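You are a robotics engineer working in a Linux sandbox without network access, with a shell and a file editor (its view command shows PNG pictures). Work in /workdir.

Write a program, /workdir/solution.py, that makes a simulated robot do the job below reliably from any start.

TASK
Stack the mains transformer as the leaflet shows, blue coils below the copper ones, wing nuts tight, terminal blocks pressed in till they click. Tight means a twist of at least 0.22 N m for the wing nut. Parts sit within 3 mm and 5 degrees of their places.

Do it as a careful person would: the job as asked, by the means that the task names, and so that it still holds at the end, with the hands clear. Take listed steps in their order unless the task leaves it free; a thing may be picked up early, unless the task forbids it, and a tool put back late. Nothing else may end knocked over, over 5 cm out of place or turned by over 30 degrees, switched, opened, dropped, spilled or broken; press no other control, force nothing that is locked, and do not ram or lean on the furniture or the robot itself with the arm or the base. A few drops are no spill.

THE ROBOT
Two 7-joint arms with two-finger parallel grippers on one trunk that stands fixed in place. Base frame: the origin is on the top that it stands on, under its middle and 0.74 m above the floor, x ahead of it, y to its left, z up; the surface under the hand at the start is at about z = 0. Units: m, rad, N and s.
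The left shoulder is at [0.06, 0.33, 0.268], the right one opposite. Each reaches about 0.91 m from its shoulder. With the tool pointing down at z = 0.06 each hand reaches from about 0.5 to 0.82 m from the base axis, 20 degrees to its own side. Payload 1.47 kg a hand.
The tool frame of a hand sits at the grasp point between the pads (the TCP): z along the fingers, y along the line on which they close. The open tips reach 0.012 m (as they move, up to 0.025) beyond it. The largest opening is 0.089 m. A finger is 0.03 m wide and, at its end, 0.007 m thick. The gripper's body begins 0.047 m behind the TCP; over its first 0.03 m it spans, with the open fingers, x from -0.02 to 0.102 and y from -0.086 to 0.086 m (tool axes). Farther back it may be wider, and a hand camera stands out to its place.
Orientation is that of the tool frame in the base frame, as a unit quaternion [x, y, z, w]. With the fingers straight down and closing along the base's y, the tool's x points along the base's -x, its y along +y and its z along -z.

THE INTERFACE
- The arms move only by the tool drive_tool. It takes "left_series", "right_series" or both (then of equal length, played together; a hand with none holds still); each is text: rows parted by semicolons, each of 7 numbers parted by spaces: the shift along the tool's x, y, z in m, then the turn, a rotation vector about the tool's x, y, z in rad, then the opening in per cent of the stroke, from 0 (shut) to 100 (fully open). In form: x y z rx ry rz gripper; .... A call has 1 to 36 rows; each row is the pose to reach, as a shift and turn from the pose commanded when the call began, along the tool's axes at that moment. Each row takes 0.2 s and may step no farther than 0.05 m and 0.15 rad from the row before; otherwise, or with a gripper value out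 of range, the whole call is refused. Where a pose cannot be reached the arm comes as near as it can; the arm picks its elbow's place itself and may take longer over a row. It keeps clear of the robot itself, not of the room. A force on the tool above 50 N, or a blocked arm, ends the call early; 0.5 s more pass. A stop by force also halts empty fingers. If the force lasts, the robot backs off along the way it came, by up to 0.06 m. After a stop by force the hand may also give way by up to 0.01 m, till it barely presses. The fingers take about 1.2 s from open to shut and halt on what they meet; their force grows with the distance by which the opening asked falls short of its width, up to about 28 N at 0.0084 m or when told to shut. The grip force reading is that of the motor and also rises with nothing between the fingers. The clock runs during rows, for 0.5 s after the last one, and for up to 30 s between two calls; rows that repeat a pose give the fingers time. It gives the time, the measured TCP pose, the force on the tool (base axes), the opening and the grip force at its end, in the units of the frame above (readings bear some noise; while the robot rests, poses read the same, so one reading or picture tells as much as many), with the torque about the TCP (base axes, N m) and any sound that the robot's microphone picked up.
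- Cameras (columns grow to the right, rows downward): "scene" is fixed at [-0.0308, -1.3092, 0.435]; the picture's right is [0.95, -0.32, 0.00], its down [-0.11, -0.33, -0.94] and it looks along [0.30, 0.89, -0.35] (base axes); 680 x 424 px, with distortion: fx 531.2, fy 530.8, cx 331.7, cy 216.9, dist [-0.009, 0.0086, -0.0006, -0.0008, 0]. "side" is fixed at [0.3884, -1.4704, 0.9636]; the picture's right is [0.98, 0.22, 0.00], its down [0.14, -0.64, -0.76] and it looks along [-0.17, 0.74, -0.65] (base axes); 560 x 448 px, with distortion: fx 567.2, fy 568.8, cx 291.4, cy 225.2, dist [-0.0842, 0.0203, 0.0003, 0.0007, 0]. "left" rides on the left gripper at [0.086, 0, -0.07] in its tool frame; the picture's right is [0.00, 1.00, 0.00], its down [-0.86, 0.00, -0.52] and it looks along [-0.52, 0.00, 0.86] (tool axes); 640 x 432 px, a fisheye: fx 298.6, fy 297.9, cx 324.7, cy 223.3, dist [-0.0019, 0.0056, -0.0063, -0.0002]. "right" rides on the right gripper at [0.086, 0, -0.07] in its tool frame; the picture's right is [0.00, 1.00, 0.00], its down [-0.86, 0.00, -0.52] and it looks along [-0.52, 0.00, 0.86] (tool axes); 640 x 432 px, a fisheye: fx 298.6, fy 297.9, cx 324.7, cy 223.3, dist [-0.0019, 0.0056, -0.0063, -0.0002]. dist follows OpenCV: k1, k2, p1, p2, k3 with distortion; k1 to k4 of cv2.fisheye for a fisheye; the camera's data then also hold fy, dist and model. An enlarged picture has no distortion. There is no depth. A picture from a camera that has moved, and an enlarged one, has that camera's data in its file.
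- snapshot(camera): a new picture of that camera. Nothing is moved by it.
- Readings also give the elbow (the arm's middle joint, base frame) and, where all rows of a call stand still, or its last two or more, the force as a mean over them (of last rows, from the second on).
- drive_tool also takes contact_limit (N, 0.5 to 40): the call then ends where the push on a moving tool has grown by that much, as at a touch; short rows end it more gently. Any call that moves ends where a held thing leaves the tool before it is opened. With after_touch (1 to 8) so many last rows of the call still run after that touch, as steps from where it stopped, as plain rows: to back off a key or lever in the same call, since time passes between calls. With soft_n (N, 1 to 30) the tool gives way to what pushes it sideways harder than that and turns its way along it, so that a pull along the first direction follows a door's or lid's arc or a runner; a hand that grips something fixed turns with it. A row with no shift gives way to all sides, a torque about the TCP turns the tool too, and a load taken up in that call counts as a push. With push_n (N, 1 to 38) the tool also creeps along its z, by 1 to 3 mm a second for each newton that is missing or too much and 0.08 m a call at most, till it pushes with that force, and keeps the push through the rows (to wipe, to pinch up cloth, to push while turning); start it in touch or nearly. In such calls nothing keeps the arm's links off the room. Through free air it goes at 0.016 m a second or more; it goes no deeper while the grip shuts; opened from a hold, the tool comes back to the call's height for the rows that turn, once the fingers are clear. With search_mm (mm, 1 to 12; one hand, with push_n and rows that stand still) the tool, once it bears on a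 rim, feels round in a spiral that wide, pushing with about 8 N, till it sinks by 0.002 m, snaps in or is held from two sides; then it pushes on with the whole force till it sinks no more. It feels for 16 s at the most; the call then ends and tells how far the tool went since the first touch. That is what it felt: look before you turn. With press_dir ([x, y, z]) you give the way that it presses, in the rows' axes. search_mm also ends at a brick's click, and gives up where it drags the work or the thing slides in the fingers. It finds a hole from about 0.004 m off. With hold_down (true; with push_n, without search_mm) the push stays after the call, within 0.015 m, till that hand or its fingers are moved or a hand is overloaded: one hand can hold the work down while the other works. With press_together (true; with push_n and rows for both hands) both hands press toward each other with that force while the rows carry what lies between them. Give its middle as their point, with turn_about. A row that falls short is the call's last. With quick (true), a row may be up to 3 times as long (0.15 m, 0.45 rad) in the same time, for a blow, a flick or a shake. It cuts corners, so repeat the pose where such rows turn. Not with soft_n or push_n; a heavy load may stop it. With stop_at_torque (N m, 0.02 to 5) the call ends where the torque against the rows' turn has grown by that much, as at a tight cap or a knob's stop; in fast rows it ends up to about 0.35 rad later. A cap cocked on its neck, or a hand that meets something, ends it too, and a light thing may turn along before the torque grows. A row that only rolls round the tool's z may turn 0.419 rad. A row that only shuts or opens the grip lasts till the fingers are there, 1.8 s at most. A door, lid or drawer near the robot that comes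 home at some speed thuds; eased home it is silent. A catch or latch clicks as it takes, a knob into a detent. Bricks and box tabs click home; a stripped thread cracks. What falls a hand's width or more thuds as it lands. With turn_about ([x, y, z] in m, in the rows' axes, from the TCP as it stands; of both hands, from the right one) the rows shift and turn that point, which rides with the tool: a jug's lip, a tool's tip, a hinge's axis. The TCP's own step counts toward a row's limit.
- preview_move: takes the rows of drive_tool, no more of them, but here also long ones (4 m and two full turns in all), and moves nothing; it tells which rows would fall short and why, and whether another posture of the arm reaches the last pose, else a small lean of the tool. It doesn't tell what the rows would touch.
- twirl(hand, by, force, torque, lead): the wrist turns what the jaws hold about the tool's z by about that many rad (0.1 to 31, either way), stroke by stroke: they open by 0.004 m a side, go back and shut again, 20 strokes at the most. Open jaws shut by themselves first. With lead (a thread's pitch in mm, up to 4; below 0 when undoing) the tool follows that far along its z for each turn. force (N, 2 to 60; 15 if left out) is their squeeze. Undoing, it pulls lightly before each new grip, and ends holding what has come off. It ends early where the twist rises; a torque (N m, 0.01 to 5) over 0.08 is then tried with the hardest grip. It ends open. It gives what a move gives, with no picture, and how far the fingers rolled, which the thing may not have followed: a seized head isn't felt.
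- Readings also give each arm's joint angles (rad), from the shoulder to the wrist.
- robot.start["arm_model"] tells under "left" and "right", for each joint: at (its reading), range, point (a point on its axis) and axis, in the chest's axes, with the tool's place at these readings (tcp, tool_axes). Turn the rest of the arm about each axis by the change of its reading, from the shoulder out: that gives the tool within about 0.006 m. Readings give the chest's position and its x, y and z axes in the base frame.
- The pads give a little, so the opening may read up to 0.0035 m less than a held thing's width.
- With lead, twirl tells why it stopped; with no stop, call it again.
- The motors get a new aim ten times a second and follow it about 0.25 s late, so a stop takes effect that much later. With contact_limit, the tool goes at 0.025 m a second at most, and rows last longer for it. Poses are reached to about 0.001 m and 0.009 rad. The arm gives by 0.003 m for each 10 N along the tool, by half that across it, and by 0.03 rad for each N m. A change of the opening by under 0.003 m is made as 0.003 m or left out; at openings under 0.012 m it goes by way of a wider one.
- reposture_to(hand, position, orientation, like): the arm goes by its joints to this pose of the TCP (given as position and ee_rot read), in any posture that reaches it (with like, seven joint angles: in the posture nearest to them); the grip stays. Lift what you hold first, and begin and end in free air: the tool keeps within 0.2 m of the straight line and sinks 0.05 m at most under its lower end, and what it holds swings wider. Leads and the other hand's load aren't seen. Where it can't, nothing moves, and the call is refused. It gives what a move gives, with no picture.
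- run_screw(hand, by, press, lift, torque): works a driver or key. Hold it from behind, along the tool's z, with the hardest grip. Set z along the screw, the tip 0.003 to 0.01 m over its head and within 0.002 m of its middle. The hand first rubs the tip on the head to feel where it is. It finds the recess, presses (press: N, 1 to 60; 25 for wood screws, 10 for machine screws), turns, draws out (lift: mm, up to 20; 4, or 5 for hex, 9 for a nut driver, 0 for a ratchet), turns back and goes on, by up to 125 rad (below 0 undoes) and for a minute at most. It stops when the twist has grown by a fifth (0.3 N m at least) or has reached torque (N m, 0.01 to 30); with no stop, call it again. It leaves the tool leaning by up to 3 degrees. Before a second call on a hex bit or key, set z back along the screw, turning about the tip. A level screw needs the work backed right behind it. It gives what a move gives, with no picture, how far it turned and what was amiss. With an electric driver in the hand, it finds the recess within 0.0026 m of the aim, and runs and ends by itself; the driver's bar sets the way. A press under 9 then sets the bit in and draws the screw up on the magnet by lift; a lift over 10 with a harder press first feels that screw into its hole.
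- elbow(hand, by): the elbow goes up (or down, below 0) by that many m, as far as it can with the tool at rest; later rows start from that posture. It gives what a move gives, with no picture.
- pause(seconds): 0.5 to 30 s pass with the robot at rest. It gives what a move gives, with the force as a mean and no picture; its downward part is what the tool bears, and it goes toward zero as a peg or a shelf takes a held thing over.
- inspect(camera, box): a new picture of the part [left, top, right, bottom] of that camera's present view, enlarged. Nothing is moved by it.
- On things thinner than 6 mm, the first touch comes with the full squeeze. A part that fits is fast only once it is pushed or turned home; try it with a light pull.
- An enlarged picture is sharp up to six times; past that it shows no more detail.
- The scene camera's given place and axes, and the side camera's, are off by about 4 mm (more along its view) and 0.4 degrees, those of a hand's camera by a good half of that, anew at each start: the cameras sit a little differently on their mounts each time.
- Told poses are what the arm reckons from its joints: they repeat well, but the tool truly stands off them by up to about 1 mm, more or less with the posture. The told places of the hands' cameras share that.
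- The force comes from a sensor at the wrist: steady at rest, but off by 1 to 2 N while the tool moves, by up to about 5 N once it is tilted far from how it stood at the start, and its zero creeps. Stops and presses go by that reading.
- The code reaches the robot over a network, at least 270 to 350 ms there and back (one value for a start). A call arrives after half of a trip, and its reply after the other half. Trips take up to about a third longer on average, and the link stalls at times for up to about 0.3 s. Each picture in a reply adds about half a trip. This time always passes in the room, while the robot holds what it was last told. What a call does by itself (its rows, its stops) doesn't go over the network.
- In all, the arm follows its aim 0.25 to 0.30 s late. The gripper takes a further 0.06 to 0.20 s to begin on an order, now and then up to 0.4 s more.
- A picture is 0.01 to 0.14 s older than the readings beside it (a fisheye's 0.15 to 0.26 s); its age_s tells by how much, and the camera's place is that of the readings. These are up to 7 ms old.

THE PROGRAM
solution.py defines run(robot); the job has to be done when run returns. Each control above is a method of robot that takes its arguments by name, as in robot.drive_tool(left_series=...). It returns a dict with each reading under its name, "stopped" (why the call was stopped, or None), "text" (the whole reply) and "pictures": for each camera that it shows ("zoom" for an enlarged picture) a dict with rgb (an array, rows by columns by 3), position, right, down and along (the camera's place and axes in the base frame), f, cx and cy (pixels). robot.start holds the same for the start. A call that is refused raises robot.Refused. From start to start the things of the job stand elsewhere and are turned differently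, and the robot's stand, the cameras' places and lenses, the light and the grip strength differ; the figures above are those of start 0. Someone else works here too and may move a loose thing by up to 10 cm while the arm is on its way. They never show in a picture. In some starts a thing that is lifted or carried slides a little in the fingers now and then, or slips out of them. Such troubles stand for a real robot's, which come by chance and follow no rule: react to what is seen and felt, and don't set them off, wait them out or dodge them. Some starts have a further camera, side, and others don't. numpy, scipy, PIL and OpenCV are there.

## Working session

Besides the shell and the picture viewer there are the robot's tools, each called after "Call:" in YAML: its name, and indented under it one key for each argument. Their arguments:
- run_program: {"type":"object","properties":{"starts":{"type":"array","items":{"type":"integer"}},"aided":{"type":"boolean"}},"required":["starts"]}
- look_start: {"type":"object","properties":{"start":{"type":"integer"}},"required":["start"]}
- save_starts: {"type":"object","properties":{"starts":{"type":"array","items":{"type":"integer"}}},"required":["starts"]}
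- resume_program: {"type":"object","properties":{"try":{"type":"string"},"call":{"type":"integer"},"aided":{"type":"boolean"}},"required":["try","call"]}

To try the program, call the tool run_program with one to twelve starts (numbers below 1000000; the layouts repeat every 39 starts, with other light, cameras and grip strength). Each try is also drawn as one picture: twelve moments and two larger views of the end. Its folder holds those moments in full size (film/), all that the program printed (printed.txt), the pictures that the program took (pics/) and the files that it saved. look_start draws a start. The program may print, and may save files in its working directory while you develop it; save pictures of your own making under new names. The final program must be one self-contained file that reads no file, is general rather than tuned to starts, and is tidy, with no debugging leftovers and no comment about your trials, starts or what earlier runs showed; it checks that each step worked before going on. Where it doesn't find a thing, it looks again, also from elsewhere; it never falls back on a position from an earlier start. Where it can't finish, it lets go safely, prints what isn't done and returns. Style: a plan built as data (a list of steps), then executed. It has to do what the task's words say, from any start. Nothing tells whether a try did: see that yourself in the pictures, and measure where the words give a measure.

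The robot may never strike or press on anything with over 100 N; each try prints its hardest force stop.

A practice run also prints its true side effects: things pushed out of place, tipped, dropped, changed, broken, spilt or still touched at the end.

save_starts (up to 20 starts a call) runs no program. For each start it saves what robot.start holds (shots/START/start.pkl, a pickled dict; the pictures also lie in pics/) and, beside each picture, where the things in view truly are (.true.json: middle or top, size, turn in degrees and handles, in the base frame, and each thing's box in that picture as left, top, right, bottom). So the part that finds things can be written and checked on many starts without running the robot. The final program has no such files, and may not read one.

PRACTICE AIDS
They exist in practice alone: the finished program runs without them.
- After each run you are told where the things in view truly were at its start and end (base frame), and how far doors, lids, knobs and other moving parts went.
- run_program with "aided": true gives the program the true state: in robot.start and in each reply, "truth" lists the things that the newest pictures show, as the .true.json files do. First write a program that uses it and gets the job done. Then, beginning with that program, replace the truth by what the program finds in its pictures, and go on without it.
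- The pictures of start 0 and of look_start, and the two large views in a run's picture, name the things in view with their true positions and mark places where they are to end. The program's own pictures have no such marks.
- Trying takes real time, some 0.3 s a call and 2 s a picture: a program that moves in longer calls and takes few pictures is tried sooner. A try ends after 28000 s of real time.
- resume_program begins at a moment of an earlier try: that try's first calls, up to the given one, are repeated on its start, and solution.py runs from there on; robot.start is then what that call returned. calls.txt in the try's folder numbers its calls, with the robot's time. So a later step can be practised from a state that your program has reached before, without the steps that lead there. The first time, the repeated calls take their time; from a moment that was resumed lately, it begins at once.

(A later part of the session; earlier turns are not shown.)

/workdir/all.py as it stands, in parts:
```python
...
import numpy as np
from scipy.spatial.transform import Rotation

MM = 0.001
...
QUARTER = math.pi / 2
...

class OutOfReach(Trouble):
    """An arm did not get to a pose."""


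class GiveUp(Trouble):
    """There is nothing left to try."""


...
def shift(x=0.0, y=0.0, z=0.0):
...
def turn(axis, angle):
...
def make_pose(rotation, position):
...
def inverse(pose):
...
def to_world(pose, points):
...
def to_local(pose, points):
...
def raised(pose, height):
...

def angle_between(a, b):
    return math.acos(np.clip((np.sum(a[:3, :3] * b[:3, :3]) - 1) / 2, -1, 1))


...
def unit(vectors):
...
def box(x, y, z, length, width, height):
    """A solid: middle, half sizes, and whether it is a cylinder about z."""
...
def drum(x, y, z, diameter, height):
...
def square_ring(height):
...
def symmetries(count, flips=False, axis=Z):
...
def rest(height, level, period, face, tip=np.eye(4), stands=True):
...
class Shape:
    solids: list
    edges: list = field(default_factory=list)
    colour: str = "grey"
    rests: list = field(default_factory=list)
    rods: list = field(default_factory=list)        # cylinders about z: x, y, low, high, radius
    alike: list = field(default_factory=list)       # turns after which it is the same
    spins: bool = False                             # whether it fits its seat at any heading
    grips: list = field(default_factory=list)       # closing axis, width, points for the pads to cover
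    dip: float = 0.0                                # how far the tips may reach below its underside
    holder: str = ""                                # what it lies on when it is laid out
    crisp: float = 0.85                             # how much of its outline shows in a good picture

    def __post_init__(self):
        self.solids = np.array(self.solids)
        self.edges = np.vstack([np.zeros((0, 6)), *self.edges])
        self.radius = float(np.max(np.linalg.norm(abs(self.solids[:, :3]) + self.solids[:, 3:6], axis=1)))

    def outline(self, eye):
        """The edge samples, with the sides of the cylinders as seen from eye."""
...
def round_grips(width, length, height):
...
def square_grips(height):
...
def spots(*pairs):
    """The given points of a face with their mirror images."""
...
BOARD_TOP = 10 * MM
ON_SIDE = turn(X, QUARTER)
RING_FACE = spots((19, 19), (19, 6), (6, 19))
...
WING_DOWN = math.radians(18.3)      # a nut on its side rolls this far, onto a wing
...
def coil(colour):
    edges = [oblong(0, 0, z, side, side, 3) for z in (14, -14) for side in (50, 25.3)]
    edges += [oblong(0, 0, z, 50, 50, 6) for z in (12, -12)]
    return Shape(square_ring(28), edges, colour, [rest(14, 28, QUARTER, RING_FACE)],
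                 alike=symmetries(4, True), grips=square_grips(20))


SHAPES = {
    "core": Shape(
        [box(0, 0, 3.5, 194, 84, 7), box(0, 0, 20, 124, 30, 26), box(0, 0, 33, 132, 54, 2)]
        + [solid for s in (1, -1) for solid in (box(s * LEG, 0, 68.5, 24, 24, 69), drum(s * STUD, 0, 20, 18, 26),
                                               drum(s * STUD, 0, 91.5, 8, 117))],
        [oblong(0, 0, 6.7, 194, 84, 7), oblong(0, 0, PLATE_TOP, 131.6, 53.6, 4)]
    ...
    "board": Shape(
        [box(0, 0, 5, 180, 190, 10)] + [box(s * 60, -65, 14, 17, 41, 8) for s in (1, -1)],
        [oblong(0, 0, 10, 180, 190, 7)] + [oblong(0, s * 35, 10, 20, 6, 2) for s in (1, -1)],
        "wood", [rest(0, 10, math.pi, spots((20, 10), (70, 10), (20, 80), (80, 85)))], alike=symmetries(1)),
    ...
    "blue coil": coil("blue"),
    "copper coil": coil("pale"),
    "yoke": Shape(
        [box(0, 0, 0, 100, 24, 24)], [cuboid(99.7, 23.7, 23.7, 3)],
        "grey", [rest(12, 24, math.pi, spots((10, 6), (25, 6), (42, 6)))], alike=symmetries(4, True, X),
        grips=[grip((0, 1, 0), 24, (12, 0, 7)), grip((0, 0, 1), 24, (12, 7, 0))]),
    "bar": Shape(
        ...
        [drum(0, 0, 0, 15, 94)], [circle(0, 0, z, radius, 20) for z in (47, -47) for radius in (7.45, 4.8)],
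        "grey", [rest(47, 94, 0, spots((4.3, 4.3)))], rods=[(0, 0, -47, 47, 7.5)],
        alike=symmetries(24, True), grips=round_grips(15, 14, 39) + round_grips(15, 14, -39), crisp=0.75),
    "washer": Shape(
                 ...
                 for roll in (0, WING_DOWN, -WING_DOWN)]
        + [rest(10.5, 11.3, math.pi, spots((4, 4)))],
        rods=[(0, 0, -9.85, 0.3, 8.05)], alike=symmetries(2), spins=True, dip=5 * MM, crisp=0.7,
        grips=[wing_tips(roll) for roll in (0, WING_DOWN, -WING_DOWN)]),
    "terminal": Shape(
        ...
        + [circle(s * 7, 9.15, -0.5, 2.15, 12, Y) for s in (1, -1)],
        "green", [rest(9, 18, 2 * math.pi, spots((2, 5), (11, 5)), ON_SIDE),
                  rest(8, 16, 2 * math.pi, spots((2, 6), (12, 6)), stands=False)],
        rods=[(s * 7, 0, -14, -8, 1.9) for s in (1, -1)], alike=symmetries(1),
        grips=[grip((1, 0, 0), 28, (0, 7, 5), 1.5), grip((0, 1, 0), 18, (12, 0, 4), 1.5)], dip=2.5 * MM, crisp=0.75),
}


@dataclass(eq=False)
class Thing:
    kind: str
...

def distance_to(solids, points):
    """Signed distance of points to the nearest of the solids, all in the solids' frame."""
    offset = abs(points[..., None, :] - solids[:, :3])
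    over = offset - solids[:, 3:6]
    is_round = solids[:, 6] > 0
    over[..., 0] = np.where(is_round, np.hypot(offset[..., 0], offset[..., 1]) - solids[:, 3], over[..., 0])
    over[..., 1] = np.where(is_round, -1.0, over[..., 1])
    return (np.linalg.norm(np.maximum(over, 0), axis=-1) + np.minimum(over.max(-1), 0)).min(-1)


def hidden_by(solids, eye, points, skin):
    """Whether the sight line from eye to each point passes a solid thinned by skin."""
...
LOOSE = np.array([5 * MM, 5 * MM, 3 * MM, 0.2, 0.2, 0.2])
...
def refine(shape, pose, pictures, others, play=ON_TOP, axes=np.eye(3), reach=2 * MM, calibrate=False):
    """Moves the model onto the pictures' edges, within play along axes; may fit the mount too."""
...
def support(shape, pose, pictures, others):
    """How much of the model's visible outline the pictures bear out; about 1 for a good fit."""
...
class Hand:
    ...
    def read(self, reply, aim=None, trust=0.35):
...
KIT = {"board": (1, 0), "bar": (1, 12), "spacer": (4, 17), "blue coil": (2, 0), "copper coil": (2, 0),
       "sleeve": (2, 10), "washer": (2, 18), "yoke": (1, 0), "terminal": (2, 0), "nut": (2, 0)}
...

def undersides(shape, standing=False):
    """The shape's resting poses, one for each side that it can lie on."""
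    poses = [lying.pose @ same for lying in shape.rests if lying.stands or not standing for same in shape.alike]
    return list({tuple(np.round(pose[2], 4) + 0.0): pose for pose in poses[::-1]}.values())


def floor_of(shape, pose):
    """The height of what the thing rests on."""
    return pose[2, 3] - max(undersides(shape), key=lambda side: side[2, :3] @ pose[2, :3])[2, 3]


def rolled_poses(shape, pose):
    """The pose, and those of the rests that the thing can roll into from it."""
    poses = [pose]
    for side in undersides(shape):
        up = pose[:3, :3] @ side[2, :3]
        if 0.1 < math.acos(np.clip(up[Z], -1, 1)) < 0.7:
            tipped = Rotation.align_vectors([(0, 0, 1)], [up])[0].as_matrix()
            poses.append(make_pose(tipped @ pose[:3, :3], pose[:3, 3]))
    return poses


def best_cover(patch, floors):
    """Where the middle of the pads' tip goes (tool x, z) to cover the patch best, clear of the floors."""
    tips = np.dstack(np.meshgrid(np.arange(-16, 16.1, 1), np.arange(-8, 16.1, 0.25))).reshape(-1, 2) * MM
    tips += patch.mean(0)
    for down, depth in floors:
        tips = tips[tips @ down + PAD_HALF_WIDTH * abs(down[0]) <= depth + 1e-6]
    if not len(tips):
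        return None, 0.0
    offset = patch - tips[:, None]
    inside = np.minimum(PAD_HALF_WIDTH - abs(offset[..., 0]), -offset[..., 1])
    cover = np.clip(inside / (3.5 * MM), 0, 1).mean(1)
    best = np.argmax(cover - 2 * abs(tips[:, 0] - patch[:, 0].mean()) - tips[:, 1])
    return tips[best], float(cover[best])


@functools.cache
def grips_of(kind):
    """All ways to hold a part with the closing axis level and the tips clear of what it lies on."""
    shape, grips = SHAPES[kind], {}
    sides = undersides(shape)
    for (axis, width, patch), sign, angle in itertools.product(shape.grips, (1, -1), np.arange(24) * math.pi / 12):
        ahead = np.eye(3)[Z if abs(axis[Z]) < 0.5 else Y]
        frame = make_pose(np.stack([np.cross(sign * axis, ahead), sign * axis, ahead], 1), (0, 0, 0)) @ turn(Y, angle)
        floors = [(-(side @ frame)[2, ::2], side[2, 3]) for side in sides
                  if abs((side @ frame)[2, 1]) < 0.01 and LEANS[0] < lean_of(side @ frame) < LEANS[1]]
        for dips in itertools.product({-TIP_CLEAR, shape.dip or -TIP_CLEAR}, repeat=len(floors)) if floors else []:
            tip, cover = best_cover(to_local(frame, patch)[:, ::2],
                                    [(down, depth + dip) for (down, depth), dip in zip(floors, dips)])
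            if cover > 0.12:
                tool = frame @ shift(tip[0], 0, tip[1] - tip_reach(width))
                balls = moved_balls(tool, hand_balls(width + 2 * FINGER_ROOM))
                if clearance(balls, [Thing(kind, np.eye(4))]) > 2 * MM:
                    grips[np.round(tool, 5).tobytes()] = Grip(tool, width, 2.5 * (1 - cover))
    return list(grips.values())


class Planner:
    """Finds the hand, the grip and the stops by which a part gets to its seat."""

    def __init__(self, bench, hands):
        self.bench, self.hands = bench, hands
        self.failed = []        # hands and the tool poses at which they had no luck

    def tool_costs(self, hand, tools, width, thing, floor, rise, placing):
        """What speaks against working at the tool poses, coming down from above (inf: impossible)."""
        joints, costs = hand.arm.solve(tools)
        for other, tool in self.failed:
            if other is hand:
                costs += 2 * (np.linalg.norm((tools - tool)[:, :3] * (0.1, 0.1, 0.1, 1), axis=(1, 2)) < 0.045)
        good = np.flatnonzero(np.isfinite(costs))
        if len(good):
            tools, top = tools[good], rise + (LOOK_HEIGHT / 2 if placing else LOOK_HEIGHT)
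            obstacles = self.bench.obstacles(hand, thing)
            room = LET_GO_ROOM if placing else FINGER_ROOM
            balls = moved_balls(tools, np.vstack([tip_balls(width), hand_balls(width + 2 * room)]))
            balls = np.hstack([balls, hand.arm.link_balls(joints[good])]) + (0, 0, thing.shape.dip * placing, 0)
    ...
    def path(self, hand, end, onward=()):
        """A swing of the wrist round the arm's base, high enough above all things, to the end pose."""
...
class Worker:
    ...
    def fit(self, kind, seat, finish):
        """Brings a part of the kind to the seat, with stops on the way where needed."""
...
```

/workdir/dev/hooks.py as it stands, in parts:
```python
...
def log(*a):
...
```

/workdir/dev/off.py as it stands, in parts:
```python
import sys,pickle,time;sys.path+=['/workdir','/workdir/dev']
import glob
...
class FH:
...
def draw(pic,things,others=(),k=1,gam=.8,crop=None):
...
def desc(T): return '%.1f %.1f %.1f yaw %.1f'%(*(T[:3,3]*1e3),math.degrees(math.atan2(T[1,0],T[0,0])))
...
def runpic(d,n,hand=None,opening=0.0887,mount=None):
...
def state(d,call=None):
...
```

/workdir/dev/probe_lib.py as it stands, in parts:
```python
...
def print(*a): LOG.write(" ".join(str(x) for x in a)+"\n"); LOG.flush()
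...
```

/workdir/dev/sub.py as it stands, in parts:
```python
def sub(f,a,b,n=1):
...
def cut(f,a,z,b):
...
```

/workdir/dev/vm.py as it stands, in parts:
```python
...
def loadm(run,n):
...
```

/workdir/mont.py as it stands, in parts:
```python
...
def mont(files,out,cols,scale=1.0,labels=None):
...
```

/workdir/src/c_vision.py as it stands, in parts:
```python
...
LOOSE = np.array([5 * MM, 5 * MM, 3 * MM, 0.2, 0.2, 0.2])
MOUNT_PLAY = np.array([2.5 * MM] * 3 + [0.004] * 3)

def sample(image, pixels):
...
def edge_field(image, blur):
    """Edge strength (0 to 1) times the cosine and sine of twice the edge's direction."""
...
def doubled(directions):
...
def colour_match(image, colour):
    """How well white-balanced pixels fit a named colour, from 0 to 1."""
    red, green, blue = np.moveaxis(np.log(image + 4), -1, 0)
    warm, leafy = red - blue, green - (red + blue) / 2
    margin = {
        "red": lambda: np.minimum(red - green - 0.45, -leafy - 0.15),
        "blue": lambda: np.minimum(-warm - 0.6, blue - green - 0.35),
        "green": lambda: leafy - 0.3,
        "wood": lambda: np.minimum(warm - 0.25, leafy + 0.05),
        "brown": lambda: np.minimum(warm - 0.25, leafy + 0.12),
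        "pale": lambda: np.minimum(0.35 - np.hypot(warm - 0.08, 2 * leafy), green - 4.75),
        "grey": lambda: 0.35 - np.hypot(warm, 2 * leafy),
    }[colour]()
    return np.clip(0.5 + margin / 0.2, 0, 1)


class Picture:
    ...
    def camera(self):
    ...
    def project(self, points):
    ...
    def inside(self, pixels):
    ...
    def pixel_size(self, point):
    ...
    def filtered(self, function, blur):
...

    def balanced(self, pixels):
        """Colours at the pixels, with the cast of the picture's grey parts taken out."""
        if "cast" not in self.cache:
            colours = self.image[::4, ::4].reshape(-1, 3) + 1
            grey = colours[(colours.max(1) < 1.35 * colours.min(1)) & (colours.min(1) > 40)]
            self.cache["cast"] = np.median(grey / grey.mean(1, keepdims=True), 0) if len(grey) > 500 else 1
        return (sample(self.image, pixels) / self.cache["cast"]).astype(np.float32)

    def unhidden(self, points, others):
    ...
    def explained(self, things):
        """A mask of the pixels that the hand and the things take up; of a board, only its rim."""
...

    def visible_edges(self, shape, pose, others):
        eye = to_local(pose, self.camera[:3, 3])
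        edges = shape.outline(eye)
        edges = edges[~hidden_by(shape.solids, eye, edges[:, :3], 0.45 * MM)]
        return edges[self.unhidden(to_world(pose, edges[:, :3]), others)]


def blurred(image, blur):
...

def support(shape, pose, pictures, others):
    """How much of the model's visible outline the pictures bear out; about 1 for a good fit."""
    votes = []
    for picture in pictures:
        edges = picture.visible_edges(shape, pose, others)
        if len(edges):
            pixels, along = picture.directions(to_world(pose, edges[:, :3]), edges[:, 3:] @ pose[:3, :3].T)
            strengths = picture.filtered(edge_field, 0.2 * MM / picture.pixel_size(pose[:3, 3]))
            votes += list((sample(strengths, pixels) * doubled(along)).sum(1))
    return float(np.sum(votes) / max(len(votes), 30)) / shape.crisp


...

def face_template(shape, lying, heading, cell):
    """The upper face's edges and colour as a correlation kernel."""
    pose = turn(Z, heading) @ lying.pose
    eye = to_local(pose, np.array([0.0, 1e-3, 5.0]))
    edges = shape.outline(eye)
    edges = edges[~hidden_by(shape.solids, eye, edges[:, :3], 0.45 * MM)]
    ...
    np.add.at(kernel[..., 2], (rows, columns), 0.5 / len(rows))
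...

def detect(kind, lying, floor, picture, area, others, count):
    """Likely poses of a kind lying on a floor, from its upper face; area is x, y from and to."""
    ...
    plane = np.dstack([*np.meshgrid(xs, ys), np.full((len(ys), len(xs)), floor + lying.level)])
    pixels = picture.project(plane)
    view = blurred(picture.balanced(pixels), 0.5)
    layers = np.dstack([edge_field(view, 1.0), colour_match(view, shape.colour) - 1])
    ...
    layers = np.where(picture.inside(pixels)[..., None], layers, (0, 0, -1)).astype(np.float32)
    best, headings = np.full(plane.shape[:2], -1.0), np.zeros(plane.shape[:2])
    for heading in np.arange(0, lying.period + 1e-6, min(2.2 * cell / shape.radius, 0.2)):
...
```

View /workdir/pics/m1.png

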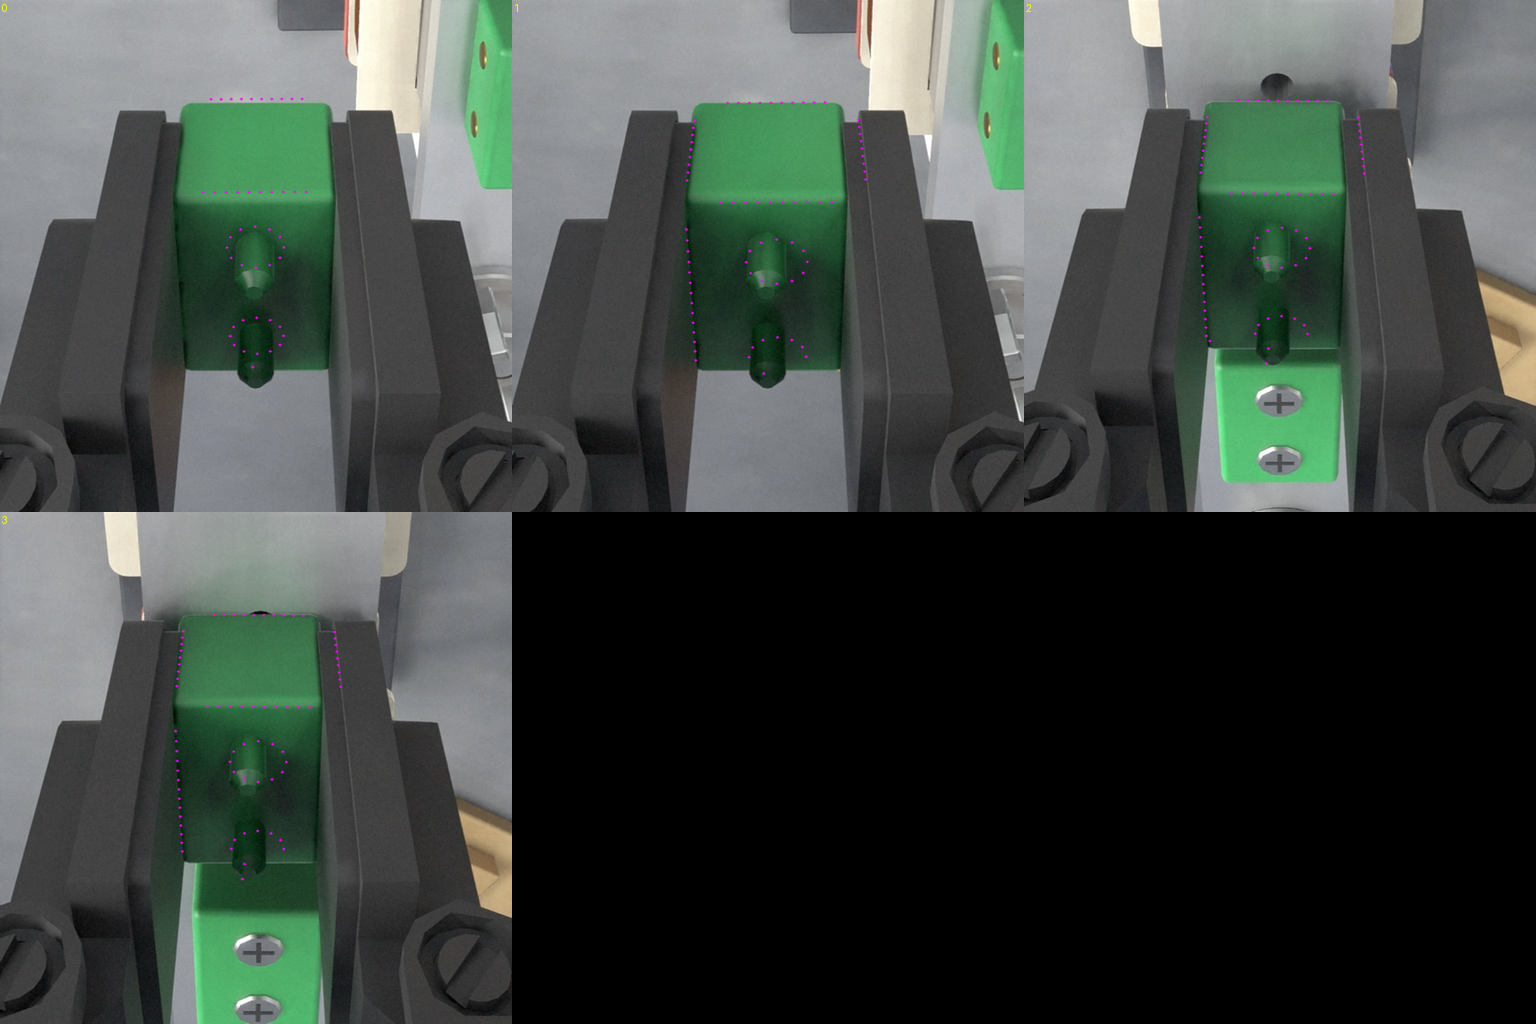

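```bash
cd /workdir && grep -h 'measure#.*terminal\|FIND terminal' runs/034_start3/log.txt | cut -c1-140 | head -20; cat > dev/t15.py <<'E'
from vm import *
import re
ims=[]
for run in ('034_start3','032_start1'):
  for l in open(f'/workdir/runs/{run}/log.txt'):
    m=re.search(r'measure#(\d+) terminal',l)
    if not m: continue
    d,pics,oth=loadm(run,m.group(1))
    if d['args'][0][2]>1e-4: continue
    S=SHAPES['terminal'];T=d['after'];F=make_pose(turn(Z,math.pi)[:3,:3]@T[:3,:3],T[:3,3]);F=refine(S,F,pics,oth,reach=1.5*MM)
    print(run,m.group(1),'%.2f flipped %.2f'%(support(S,T,pics,oth),support(S,F,pics,oth)))
    ims.append(draw(pics[0],[Thing('terminal',T)],oth))
mont(ims,'/workdir/pics/m1.png',4,.55)
E
python3 dev/t15.py
```

```text
[48 115 134s] FIND terminal ['(63.2 -537.0 9.0 y115.0 t0.0) 0.64', '(297.3 -859.8 9.0 y99.8 t0.0) 0.63']
[719 1420 1100s]   measure#132 terminal True s1.06 (63.5 -538.9 9.0 y116.7 t0.0) moved [ 0.31 -1.85 -0.  ] 1.7deg
[728 1448 1112s]   measure#133 terminal True s1.08 (439.6 -334.1 44.4 y29.8 t1.2) moved [ 0.78 -1.09 -0.27] 1.0deg
[731 1451 1114s]   measure#134 terminal True s0.99 (440.1 -333.2 13.4 y30.2 t0.5) moved [ 0.26 -1.32 -0.35] 0.7deg
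[737 1461 1118s]   measure#135 terminal True s1.05 (440.9 -333.2 9.0 y29.8 t0.0) moved [ 0.86 -0.33 -0.01] 0.2deg
[740 1473 1126s]   measure#136 terminal True s1.04 (440.5 -332.4 9.0 y29.7 t0.0) moved [-0.34  0.77 -0.  ] 0.1deg
[757 1515 1147s]   measure#138 terminal True s1.21 (246.7 -675.4 62.9 y93.3 t0.5) moved [-0.11 -0.53 -0.11] 0.5deg
[760 1520 1150s]   measure#139 terminal True s1.17 (360.7 -712.3 29.4 y93.7 t1.1) moved [-0.14 -0.16 -1.14] 0.8deg
[768 1533 1156s]   measure#141 terminal True s1.14 (360.8 -712.8 18.2 y93.4 t0.2) moved [-0.09 -0.13 -0.  ] 0.3deg
[771 1541 1159s]   measure#142 terminal True s1.11 (360.6 -712.2 18.2 y93.9 t0.2) moved [-0.16  0.6   0.  ] 0.5deg
[783 1560 1168s]   measure#144 terminal True s1.10 (371.9 -377.5 188.3 y97.6 t2.4) moved [-0.07 -0.64  0.34] 2.2deg
[786 1564 1170s]   measure#145 terminal True s1.10 (330.4 -413.7 156.5 y97.5 t1.7) moved [ 0.19 -0.12  0.54] 2.0deg
[793 1577 1184s]   measure#147 terminal True s1.10 (330.0 -412.9 143.8 y98.1 t0.1) moved [-0.36  0.38  0.01] 0.6deg
[796 1587 1190s]   measure#148 terminal True s0.90 (296.4 -860.4 9.0 y95.9 t0.0) moved [-0.85 -0.62 -0.  ] 3.9deg
[808 1610 1202s]   measure#150 terminal True s0.93 (176.6 -679.6 61.0 y93.5 t2.9) moved [ 0.38 -0.02 -2.54] 2.7deg
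[811 1616 1205s]   measure#151 terminal True s0.90 (291.1 -717.6 27.8 y93.7 t2.9) moved [ 0.36 -0.1  -2.72] 2.7deg
[814 1618 1208s]   measure#153 terminal True s0.92 (291.2 -718.0 30.1 y93.6 t0.4) moved [ 0.52 -0.19 -0.55] 0.1deg
[821 1630 1213s]   measure#155 terminal True s0.94 (290.1 -717.6 18.2 y93.3 t0.1) moved [-0.44 -0.   -0.  ] 0.4deg
[824 1638 1217s]   measure#156 terminal True s0.99 (289.4 -717.1 18.2 y93.9 t0.1) moved [-0.66  0.52  0.  ] 0.5deg
[836 1656 1226s]   measure#158 terminal False s0.57 (376.3 -419.6 188.6 y97.4 t0.2) moved [0. 0. 0.] 0.0deg
034_start3 132 1.05 flipped 0.79
034_start3 135 1.04 flipped 0.73
034_start3 136 1.04 flipped 0.75
034_start3 141 1.12 flipped 1.16
034_start3 142 1.10 flipped 1.09
034_start3 147 1.10 flipped 1.09
034_start3 148 0.90 flipped 1.02
034_start3 155 0.94 flipped 0.97
034_start3 156 0.98 flipped 0.97
032_start1 16 1.23 flipped 1.27
032_start1 21 1.05 flipped 1.12
032_start1 22 1.08 flipped 0.72
032_start1 25 0.99 flipped 0.70
032_start1 26 0.93 flipped 0.67
032_start1 31 1.13 flipped 1.14
032_start1 32 1.17 flipped 1.18
032_start1 37 1.20 flipped 1.20
```

View /workdir/pics/m1.png

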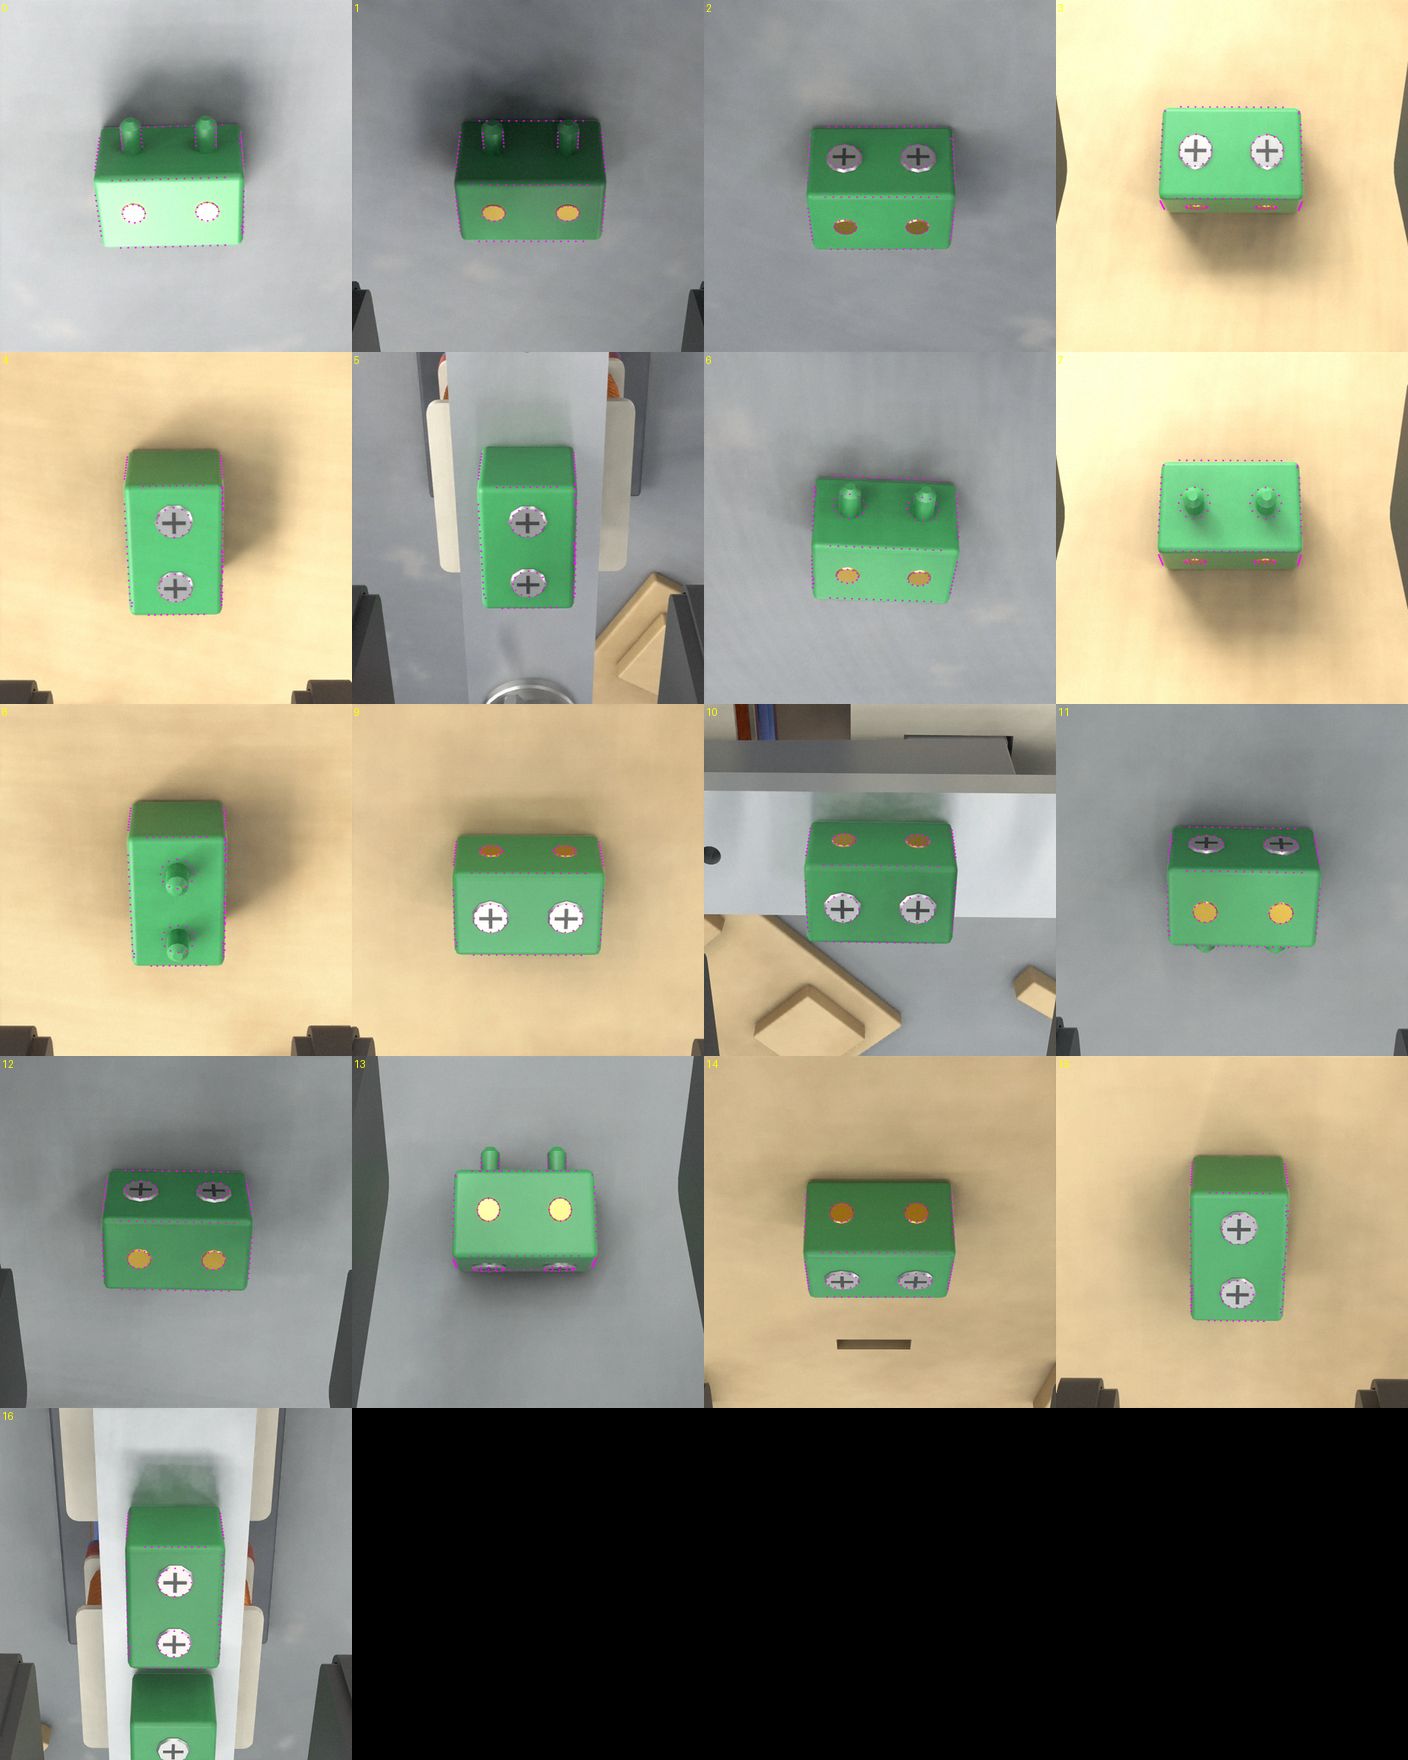

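```bash
cd /workdir && cat dev/sub.py; cp -r src src_034; python3 - <<'E'
import numpy as np
from PIL import Image
im=np.array(Image.open('runs/034_start3/film/10_1495s.png').convert('RGB')).astype(float)
for n,(x,y) in dict(wood=(450,290),copper=(376,197),ped=(280,207)).items():
    r,g,b=np.log(im[y,x]+4);print(n,im[y,x],r-b,g-(r+b)/2,r-g)
E
grep -h 'measure#.*copper' runs/034_start3/log.txt | head -3 | cut -c1-80; python3 dev/vm.py 034_start3 54 57
```

```text
def sub(f,a,b,n=1):
    f=f if '/' in f else __import__('glob').glob(f'/workdir/src/{f}*.py')[0]
    s=open(f).read(); assert a in s,(f,a); open(f,'w').write(s.replace(a,b,n))
def cut(f,a,z,b):
    "replace from the start of a up to (not including) z"
    f=f if '/' in f else __import__('glob').glob(f'/workdir/src/{f}*.py')[0]
    s=open(f).read(); i=s.index(a); j=s.index(z,i+1) if z else len(s); open(f,'w').write(s[:i]+b+s[j:])
wood [192. 163. 122.] 0.44183275227903884 0.060795529325758046 0.16012084681376137
copper [92. 37. 13.] 1.73113484741162 0.014791298942281816 0.8507761247635282
ped [155. 127.  89.] 0.5363047090669752 0.07444547551440728 0.19370687901908035
[265 577 365s]   measure#45 copper coil True s1.02 (86.5 -651.4 14.0 y37.0 t0.0)
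[277 597 375s]   measure#47 copper coil True s0.98 (367.2 -359.6 180.3 y7.9 t0.3
[280 601 377s]   measure#48 copper coil True s0.97 (326.4 -396.9 122.9 y7.5 t0.3
```

```bash
cd /workdir && cat > /tmp/e1.py <<'E'
import sys; sys.path.append('/workdir/dev')
from sub import *
# ---- geometry
sub('a','''def angle_between(a, b):''','''def backed(tools, distance):
    """Tool poses drawn back, as nearly upward as they can go while the pads slide along a part."""
    closing = tools[..., :3, Y]
    poses = np.array(tools)
    poses[..., :3, 3] += distance * unit((0, 0, 1) - closing * closing[..., Z:])
    return poses


def tipped_up(pose, up):
    """The pose, turned the shortest way so that its own direction up points upward."""
    tip = Rotation.align_vectors([(0, 0, 1)], [pose[:3, :3] @ up])[0].as_matrix()
    return make_pose(tip @ pose[:3, :3], pose[:3, 3])


def angle_between(a, b):''')
sub('a','''class OutOfReach(Trouble):
    """An arm did not get to a pose."""
''','''class OutOfReach(Trouble):
    """An arm did not get to a pose."""


class Blocked(Trouble):
    """An arm met something on its way."""
''')
# ---- shapes
sub('b','''    alike: list = field(default_factory=list)       # turns after which it is the same
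''','''    alike: list = field(default_factory=list)       # turns after which it is the same
    similar: list = field(default_factory=list)     # turns after which it is easily taken for the same
    marks: list = field(default_factory=list)       # points that tell its sides apart, and whether they are plain
''')
sub('b','''    return Shape(square_ring(28), edges, colour, [rest(14, 28, QUARTER, RING_FACE)],
                 alike=symmetries(4, True), grips=square_grips(20))''','''    rests = [rest(14, 28, QUARTER, RING_FACE), rest(25, 50, math.pi, [], ON_SIDE, stands=False)]
    return Shape(square_ring(28), edges, colour, rests, alike=symmetries(4, True), grips=square_grips(20))''')
sub('b','''        [box(0, 0, 5, 180, 190, 10)] + [box(s * 60, -65, 14, 17, 41, 8) for s in (1, -1)],''',
'''        [box(0, 0, 5, 180, 190, 10)]
        + [solid for s in (1, -1) for solid in (box(s * 60, -65, 14, 17, 41, 8), drum(s * 60, 65, 20, 8, 20))],''')
sub('b','coil("pale")','coil("copper")')
sub('b','''        "grey", [rest(12, 24, math.pi, spots((10, 6), (25, 6), (42, 6)))], alike=symmetries(4, True, X),
''','''        "grey", [rest(12, 24, math.pi, spots((10, 6), (25, 6), (42, 6))), rest(50, 100, QUARTER, [], ON_END, False)],
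        alike=symmetries(4, True, X),
''')
sub('b','ON_SIDE = turn(X, QUARTER)','ON_SIDE, ON_END, UPSIDE_DOWN = turn(X, QUARTER), turn(Y, QUARTER), turn(X, math.pi)')
sub('b','''        "grey", [rest(47, 94, 0, spots((4.3, 4.3)))], rods=[(0, 0, -47, 47, 7.5)],
        alike=''','''        "grey", [rest(47, 94, 0, spots((4.3, 4.3))), rest(7.5, 7.5, math.pi, spots((2, 12), (2, 36)), ON_SIDE, False)],
        rods=[(0, 0, -47, 47, 7.5)], alike=''')
sub('b','''grips=round_grips(15, 14, 39) + round_grips(15, 14, -39), crisp=0.75),''','''crisp=0.75,
        grips=round_grips(15, 14, 39) + round_grips(15, 14, -39)),''')
sub('b','''        + [rest(10.5, 11.3, math.pi, spots((4, 4)))],
        rods=[(0, 0, -9.85, 0.3, 8.05)], alike=symmetries(2), spins=True, dip=5 * MM, crisp=0.7,
''','''        + [rest(10.5, 11.3, math.pi, spots((4, 4))), rest(10.3, 20.8, math.pi, [], UPSIDE_DOWN, False)],
        rods=[(0, 0, -9.85, 0.3, 8.05)], alike=symmetries(2), spins=True, dip=5 * MM, crisp=0.7,
        similar=[turn(Z, count * WING_DOWN) for count in (1, -1, 2, -2)],
''')
sub('b','''        "green", [rest(9, 18, 2 * math.pi, spots((2, 5), (11, 5)), ON_SIDE),
                  rest(8, 16, 2 * math.pi, spots((2, 6), (12, 6)), stands=False)],
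        rods=[(s * 7, 0, -14, -8, 1.9) for s in (1, -1)], alike=symmetries(1),
''','''        "green", [rest(9, 18, 2 * math.pi, spots((2, 5), (11, 5)), ON_SIDE),
                  rest(9, 18, 0, [], inverse(ON_SIDE)), rest(8, 16, 0, [], stands=False),
                  rest(9, 17, 0, [], UPSIDE_DOWN, False),
                  *(rest(14, 28, 0, [], tip, False) for tip in (ON_END, inverse(ON_END)))],
        rods=[(s * 7, 0, -14, -8, 1.9) for s in (1, -1)], alike=symmetries(1), similar=symmetries(4, True, X)[1:],
        marks=[(s * x, y, z, plain) for s in (1, -1) for x, y, z, plain in (
            (7, 0, 9.3, False), (7, 9.2, -0.5, False), (7, -9.2, -0.5, True), (9.4, 0, -8.2, True))],
''')
sub('b','''@dataclass(eq=False)
class Thing:''','''@dataclass(eq=False)
class Thing:''')
sub('b','''def distance_to(solids, points):''','''def undersides(shape, standing=False):
    """The shape's resting poses, one for each side that it can lie on."""
    poses = [lying.pose @ same for lying in shape.rests if lying.stands or not standing for same in shape.alike]
    return list({tuple(np.round(pose[2], 4) + 0.0): pose for pose in poses[::-1]}.values())


def underside_of(shape, pose):
    return max(undersides(shape), key=lambda side: side[2, :3] @ pose[2, :3])


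def floor_of(shape, pose):
    """The height of what the thing rests on."""
    return pose[2, 3] - underside_of(shape, pose)[2, 3]


def slant_of(shape, pose):
    """How far the thing is tipped out of its nearest rest."""
    return math.acos(min(underside_of(shape, pose)[2, :3] @ pose[2, :3], 1))


def levelled(shape, pose, floor):
    """The nearest pose in which the thing rests on the floor."""
    side = underside_of(shape, pose)
    return raised(tipped_up(pose, side[2, :3]), floor + side[2, 3] - pose[2, 3])


def similar_poses(shape, pose):
    """The pose, and the rests on the same floor that it could be mistaken for or could roll into."""
    others = [pose @ other for other in shape.similar]
    return [pose] + [levelled(shape, other, floor_of(shape, pose)) for other in others if slant_of(shape, other) < 0.05]


def distance_to(solids, points):''')
# ---- vision
sub('c','''        "pale": lambda: np.minimum(0.35 - np.hypot(warm - 0.08, 2 * leafy), green - 4.75),
''','''        "copper": lambda: np.maximum(np.minimum(0.35 - np.hypot(warm - 0.08, 2 * leafy), green - 4.75),
                                     np.minimum(warm - 1.0, leafy + 0.15)),
''')
sub('c','''def support(shape, pose, pictures, others):
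    """How much of the model's visible outline the pictures bear out; about 1 for a good fit."""
    votes = []
    for picture in pictures:
''','''def wrong_marks(shape, pose, picture, others):
    """For each mark in plain view, whether it is as green as the middle of its face and should not be, or the reverse."""
    marks = np.array(shape.marks).reshape(-1, 4)
    points, middles = to_world(pose, marks[:, :3] * MM), to_world(pose, marks[:, :3] * (0, MM, MM))
    facing = (unit(middles - pose[:3, 3]) * unit(picture.camera[:3, 3] - points)).sum(1) > 0.35
    at_mark, at_middle = np.log(picture.balanced(picture.project(np.array([points, middles]))) + 4) @ (-0.5, 1, -0.5)
    return ((at_mark > 0.55 * at_middle) != marks[:, 3])[facing & picture.unhidden(points, others)]


def support(shape, pose, pictures, others):
    """How much of the model's visible outline the pictures bear out; about 1 for a good fit."""
    votes, faults = [], []
    for picture in pictures:
        faults += list(wrong_marks(shape, pose, picture, others)) if shape.marks else []
''')
sub('c','''    return float(np.sum(votes) / max(len(votes), 30)) / shape.crisp
''','''    return float(np.sum(votes) / max(len(votes), 30) / shape.crisp - 0.4 * np.sum(faults) / max(len(faults), 4))
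''')
cut('c','def face_template(','def detect(','''def cast_edges(shape, pose, sight):
    """The edges that show along the line of sight: their points and directions in the base's axes."""
    eye = to_local(pose, pose[:3, 3] - sight)
    edges = shape.outline(eye)
    edges = edges[~hidden_by(shape.solids, eye, edges[:, :3], 0.45 * MM)]
    return to_world(pose, edges[:, :3]), edges[:, 3:] @ pose[:3, :3].T


def kernel_of(points, tangents, face, cell, half):
    """Edges and points of the thing's own colour, all in a plane, as a correlation kernel."""
    kernel = np.zeros((2 * half + 1, 2 * half + 1, 3), np.float32)
    columns, rows = np.rint(points / cell + half).astype(int).T
    np.add.at(kernel[..., :2], (rows, columns), doubled(unit(tangents)) / len(rows))
    columns, rows = np.rint(face / cell + half).astype(int).T
    np.add.at(kernel[..., 2], (rows, columns), 0.5 / len(rows))
    return kernel


def face_template(shape, lying, heading, cell):
    points, tangents = cast_edges(shape, turn(Z, heading) @ lying.pose, np.array([0, 1e-3, -5]))
    level = (abs(points[:, 2] - lying.level) < 2.5 * MM) & (abs(tangents[:, 2]) < 0.5)
    half = math.ceil(np.linalg.norm(points[level, :2], axis=1).max() / cell) + 1
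    return kernel_of(points[level, :2], tangents[level, :2], lying.face @ turn(Z, heading)[:2, :2].T, cell, half)


def layers_of(picture, plane, colour, trusted):
    """The picture laid out on a plane: the edges, where they are trusted, and the lack of the colour."""
    pixels = picture.project(plane)
    middle = plane[len(plane) // 2, plane.shape[1] // 2]
    blur = 0.4 * np.linalg.norm(plane[0, 1] - plane[0, 0]) / picture.pixel_size(middle)
    view = blurred(picture.balanced(pixels, blur * (blur > 1)), 0.5)
    layers = np.dstack([edge_field(view, 1.0) * sample(trusted, pixels), colour_match(view, colour) - 1])
    return np.where(picture.inside(pixels)[..., None], layers, (0, 0, -1)).astype(np.float32)


''')
cut('c','''    pixels = picture.project(plane)
    view = blurred(picture.balanced(pixels), 0.5)''','''    best, headings''','''    layers = layers_of(picture, plane, shape.colour, 1 - picture.explained(others))
''')
sub('c','''    def balanced(self, pixels):''','''    def balanced(self, pixels, blur=0.0):''')
sub('c','''        return (sample(self.image, pixels) / self.cache["cast"]).astype(np.float32)''','''        image = self.filtered(blurred, blur) if blur else self.image
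        return (sample(image, pixels) / self.cache["cast"]).astype(np.float32)''')
sub('c','''    def visible_edges(self, shape, pose, others):''','''    def off_known_edges(self, things, width):
        """A mask that leaves out the edges of the things."""
        mask = np.ones(self.image.shape[:2], np.uint8)
        for thing in things:
            edges = self.visible_edges(thing.shape, thing.pose, [other for other in things if other is not thing])
            strokes = [self.project(to_world(thing.pose, edges[:, :3] + ahead * edges[:, 3:])) for ahead in (-width, width)]
            cv2.polylines(mask, np.stack(strokes, 1).astype(np.int32), False, 0,
                          max(1, round(width / self.pixel_size(thing.pose[:3, 3]))))
        return mask[..., None].astype(np.float32)

    def visible_edges(self, shape, pose, others):''')
s=open('/workdir/src/c_vision.py').read().rstrip('\n')+'''


@functools.cache
def all_tips(kind):
    """Turns that tip a kind in all ways that look different, its rests first."""
    shape, ups = SHAPES[kind], np.zeros((0, 3))
    turns = np.array(shape.alike + shape.similar * bool(shape.marks))[:, :3, :3]
    for up in [*(lying.pose[2, :3] for lying in shape.rests), *unit(np.random.default_rng(0).normal(size=(2000, 3)))]:
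        if (turns @ up @ ups.T).max(initial=0) < math.cos(0.24):
            ups = np.vstack([ups, up])
    return [tipped_up(np.eye(4), up) for up in ups]


def body_template(shape, pose, sight, cell, half):
    """The whole thing, cast along the line of sight on the level of its middle."""
    cast = np.vstack([np.eye(2), -sight[:2] / sight[2]])
    points, tangents = cast_edges(shape, pose, sight)
    inner = (shape.solids[:, None, :3] + 0.6 * CORNERS * shape.solids[:, None, 3:6]).reshape(-1, 3)
    return kernel_of(points @ cast, tangents @ cast, to_world(pose, inner) @ cast, cell, half)


def search(kind, pictures, middle, spans, others):
    """Likely poses of a kind that may lie any way at all, within spans of a point; the best come first."""
    shape = SHAPES[kind]
    cell = float(np.clip(shape.radius / 18, 1.3 * MM, 3.5 * MM))
    half, reach = math.ceil(1.3 * shape.radius / cell), math.ceil(spans[X] / cell)
    size = fft.next_fast_len(2 * (half + reach) + 1, True)
    ticks = (np.arange(size) - half - reach) * cell
    levels = np.arange(max(middle[Z] - spans[Z], 3 * MM), middle[Z] + spans[Z], 3.5 * cell)
    planes = np.stack(np.meshgrid(middle[X] + ticks, middle[Y] + ticks, levels), -1).transpose(2, 0, 1, 3)
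    places = planes[:, half:half + 2 * reach + 1, half:half + 2 * reach + 1]
    room = np.min([places[..., Z], *(distance_to(t.shape.solids, to_local(t.pose, places)) for t in others)], 0)
    borne = (room < shape.radius) & (room > -2 * cell)
    planes, places, borne = (each[borne.any((1, 2))] for each in (planes, places, borne))
    spectra = []
    for picture in pictures:
        trusted = picture.off_known_edges(others, 2.5 * cell)
        spectra.append([layers_of(picture, plane, shape.colour, trusted)
                        * picture.unhidden(plane.reshape(-1, 3), others).reshape(size, size, 1) for plane in planes])
    spectra = fft.rfft2(np.concatenate(spectra, -1).transpose(0, 3, 1, 2))
    turns = [turn(Z, heading) @ tip for tip in all_tips(kind)
             for heading in np.arange(0, 2 * math.pi, 2.5 * cell / shape.radius)]
    best, which = np.full(borne.shape, -1.0, np.float32), np.zeros(borne.shape, int)
    for k, pose in enumerate(turns):
        kernels = np.dstack([body_template(shape, pose, middle - each.camera[:3, 3], cell, half) for each in pictures])
        product = (spectra * fft.rfft2(kernels.transpose(2, 0, 1), (size, size)).conj()).sum(1)
        scores = fft.irfft2(product, (size, size))[:, :2 * reach + 1, :2 * reach + 1] / len(pictures)
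        better = (scores > best) & borne
        best[better], which[better] = scores[better], k
    while best.max() > 0:
        peak = np.unravel_index(best.argmax(), best.shape)
        best[np.linalg.norm(places - places[peak], axis=-1) < spans[X] / 6] = -1
        yield shift(*places[peak]) @ turns[which[peak]]


'''
open('/workdir/src/c_vision.py','w').write(s)
sub('c','MOUNT_PLAY = ','CORNERS = np.array(list(itertools.product((-1, 1), repeat=3)))\nMOUNT_PLAY = ')
sub('a','from scipy.spatial','from scipy import fft\nfrom scipy.spatial')
cut('f','def undersides(','def best_cover','')
E
python3 /tmp/e1.py && python3 - <<'E'
import sys;sys.path.append('/workdir/dev')
from off import *
print({k:len(all_tips(k)) for k in KIT if k!='board'})
E
ls runs/034_start0/pics | tr '\n' ' ' | sed 's/[0-9]*_[a-z]*.json//g' | cut -c1-1500
```

```text
{'bar': 36, 'spacer': 19, 'blue coil': 19, 'copper coil': 19, 'sleeve': 6, 'washer': 6, 'yoke': 19, 'terminal': 19, 'nut': 68}
 000_left.png  000_right.png  000_scene.png  000_side.png  007_left.png  011_left.png  017_right.png  020_right.png  024_right.png  027_right.png  033_zoom.png  037_zoom.png  041_zoom.png  044_zoom.png  052_zoom.png  055_zoom.png  059_zoom.png  063_zoom.png  070_zoom.png  080_zoom.png  083_zoom.png  084_zoom.png  088_zoom.png  089_zoom.png  097_zoom.png  101_zoom.png  110_zoom.png  113_zoom.png  114_zoom.png  118_zoom.png  119_zoom.png  135_zoom.png  139_zoom.png  148_zoom.png  151_zoom.png  158_zoom.png  161_zoom.png  172_right.png  175_zoom.png  179_right.png  184_left.png  190_right.png  193_right.png  196_right.png  199_right.png  203_zoom.png  206_right.png  212_left.png  217_right.png  220_right.png  223_right.png  227_right.png  230_zoom.png  233_right.png  239_left.png  244_right.png  247_right.png  250_right.png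  254_right.png  257_zoom.png 
```

```bash
cd /workdir && python3 - <<'E'
import sys; sys.path.append('/workdir/dev')
from sub import *
sub('c','''    half, reach = math.ceil(1.3 * shape.radius / cell), math.ceil(spans[X] / cell)
''','''    sights = [middle - picture.camera[:3, 3] for picture in pictures]
    half = math.ceil(shape.radius / cell / abs(unit(np.array(sights))[:, Z]).min()) + 1
    reach = math.ceil(spans[X] / cell)
''')
sub('c','''[body_template(shape, pose, middle - each.camera[:3, 3], cell, half) for each in pictures]''','''[body_template(shape, pose, sight, cell, half) for sight in sights]''')
E
cat > dev/t16.py <<'E'
from off import *
things,st=state('034_start0',142)
oth=[t for t in things if not(t.kind=='blue coil' and abs(t.pose[1,3]+.243)<.01)]
h=FH();h.mount_error=st['mount']['right'][0]
pics=[runpic('034_start0',n,h,0.062) for n in (172,196,199)]
t0=time.time()
g=list(itertools.islice(search('blue coil',pics,np.array([.472,-.30,.065]),(.13,.13,.07),oth),4));print(time.time()-t0)
S=SHAPES['blue coil'];ims=[]
for T in g:
    R=refine(S,T,pics,oth,LOOSE,reach=4*MM);print(desc(T),'%.0f'%math.degrees(slant_of(S,T)),'->',desc(R),'%.0f'%math.degrees(slant_of(S,R)),support(S,R,pics,oth))
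t0=time.time()
T=next(search('blue coil',pics,g[0][:3,3],(.024,.024,.024),oth));print(time.time()-t0)
R=refine(S,T,pics,oth,LOOSE,reach=4*MM);print(desc(T),'%.0f'%math.degrees(slant_of(S,T)),'->',desc(R),'%.0f'%math.degrees(slant_of(S,R)),support(S,R,pics,oth))
mont([draw(p,[Thing('blue coil',R)],oth) for p in pics],'/workdir/pics/m1.png',3,.8)
E
python3 dev/t16.py
```

```text
46.28013014793396
482.6 -249.3 25.2 yaw 31.8 0 -> 481.9 -251.5 24.8 yaw 27.9 0 0.7124344747040604
486.8 -259.9 3.0 yaw 123.2 29 -> 486.1 -258.9 2.4 yaw 120.6 38 0.45512730945924357
385.4 -342.2 3.0 yaw 95.8 43 -> 384.2 -342.7 5.6 yaw 88.7 43 0.3877708881837031
387.5 -371.8 3.0 yaw 95.8 43 -> 387.7 -373.7 4.3 yaw 92.5 43 0.33642307068916094
3.409301280975342
480.4 -251.4 25.2 yaw -153.1 0 -> 481.9 -251.7 24.5 yaw -152.5 0 0.7215985374800867
```

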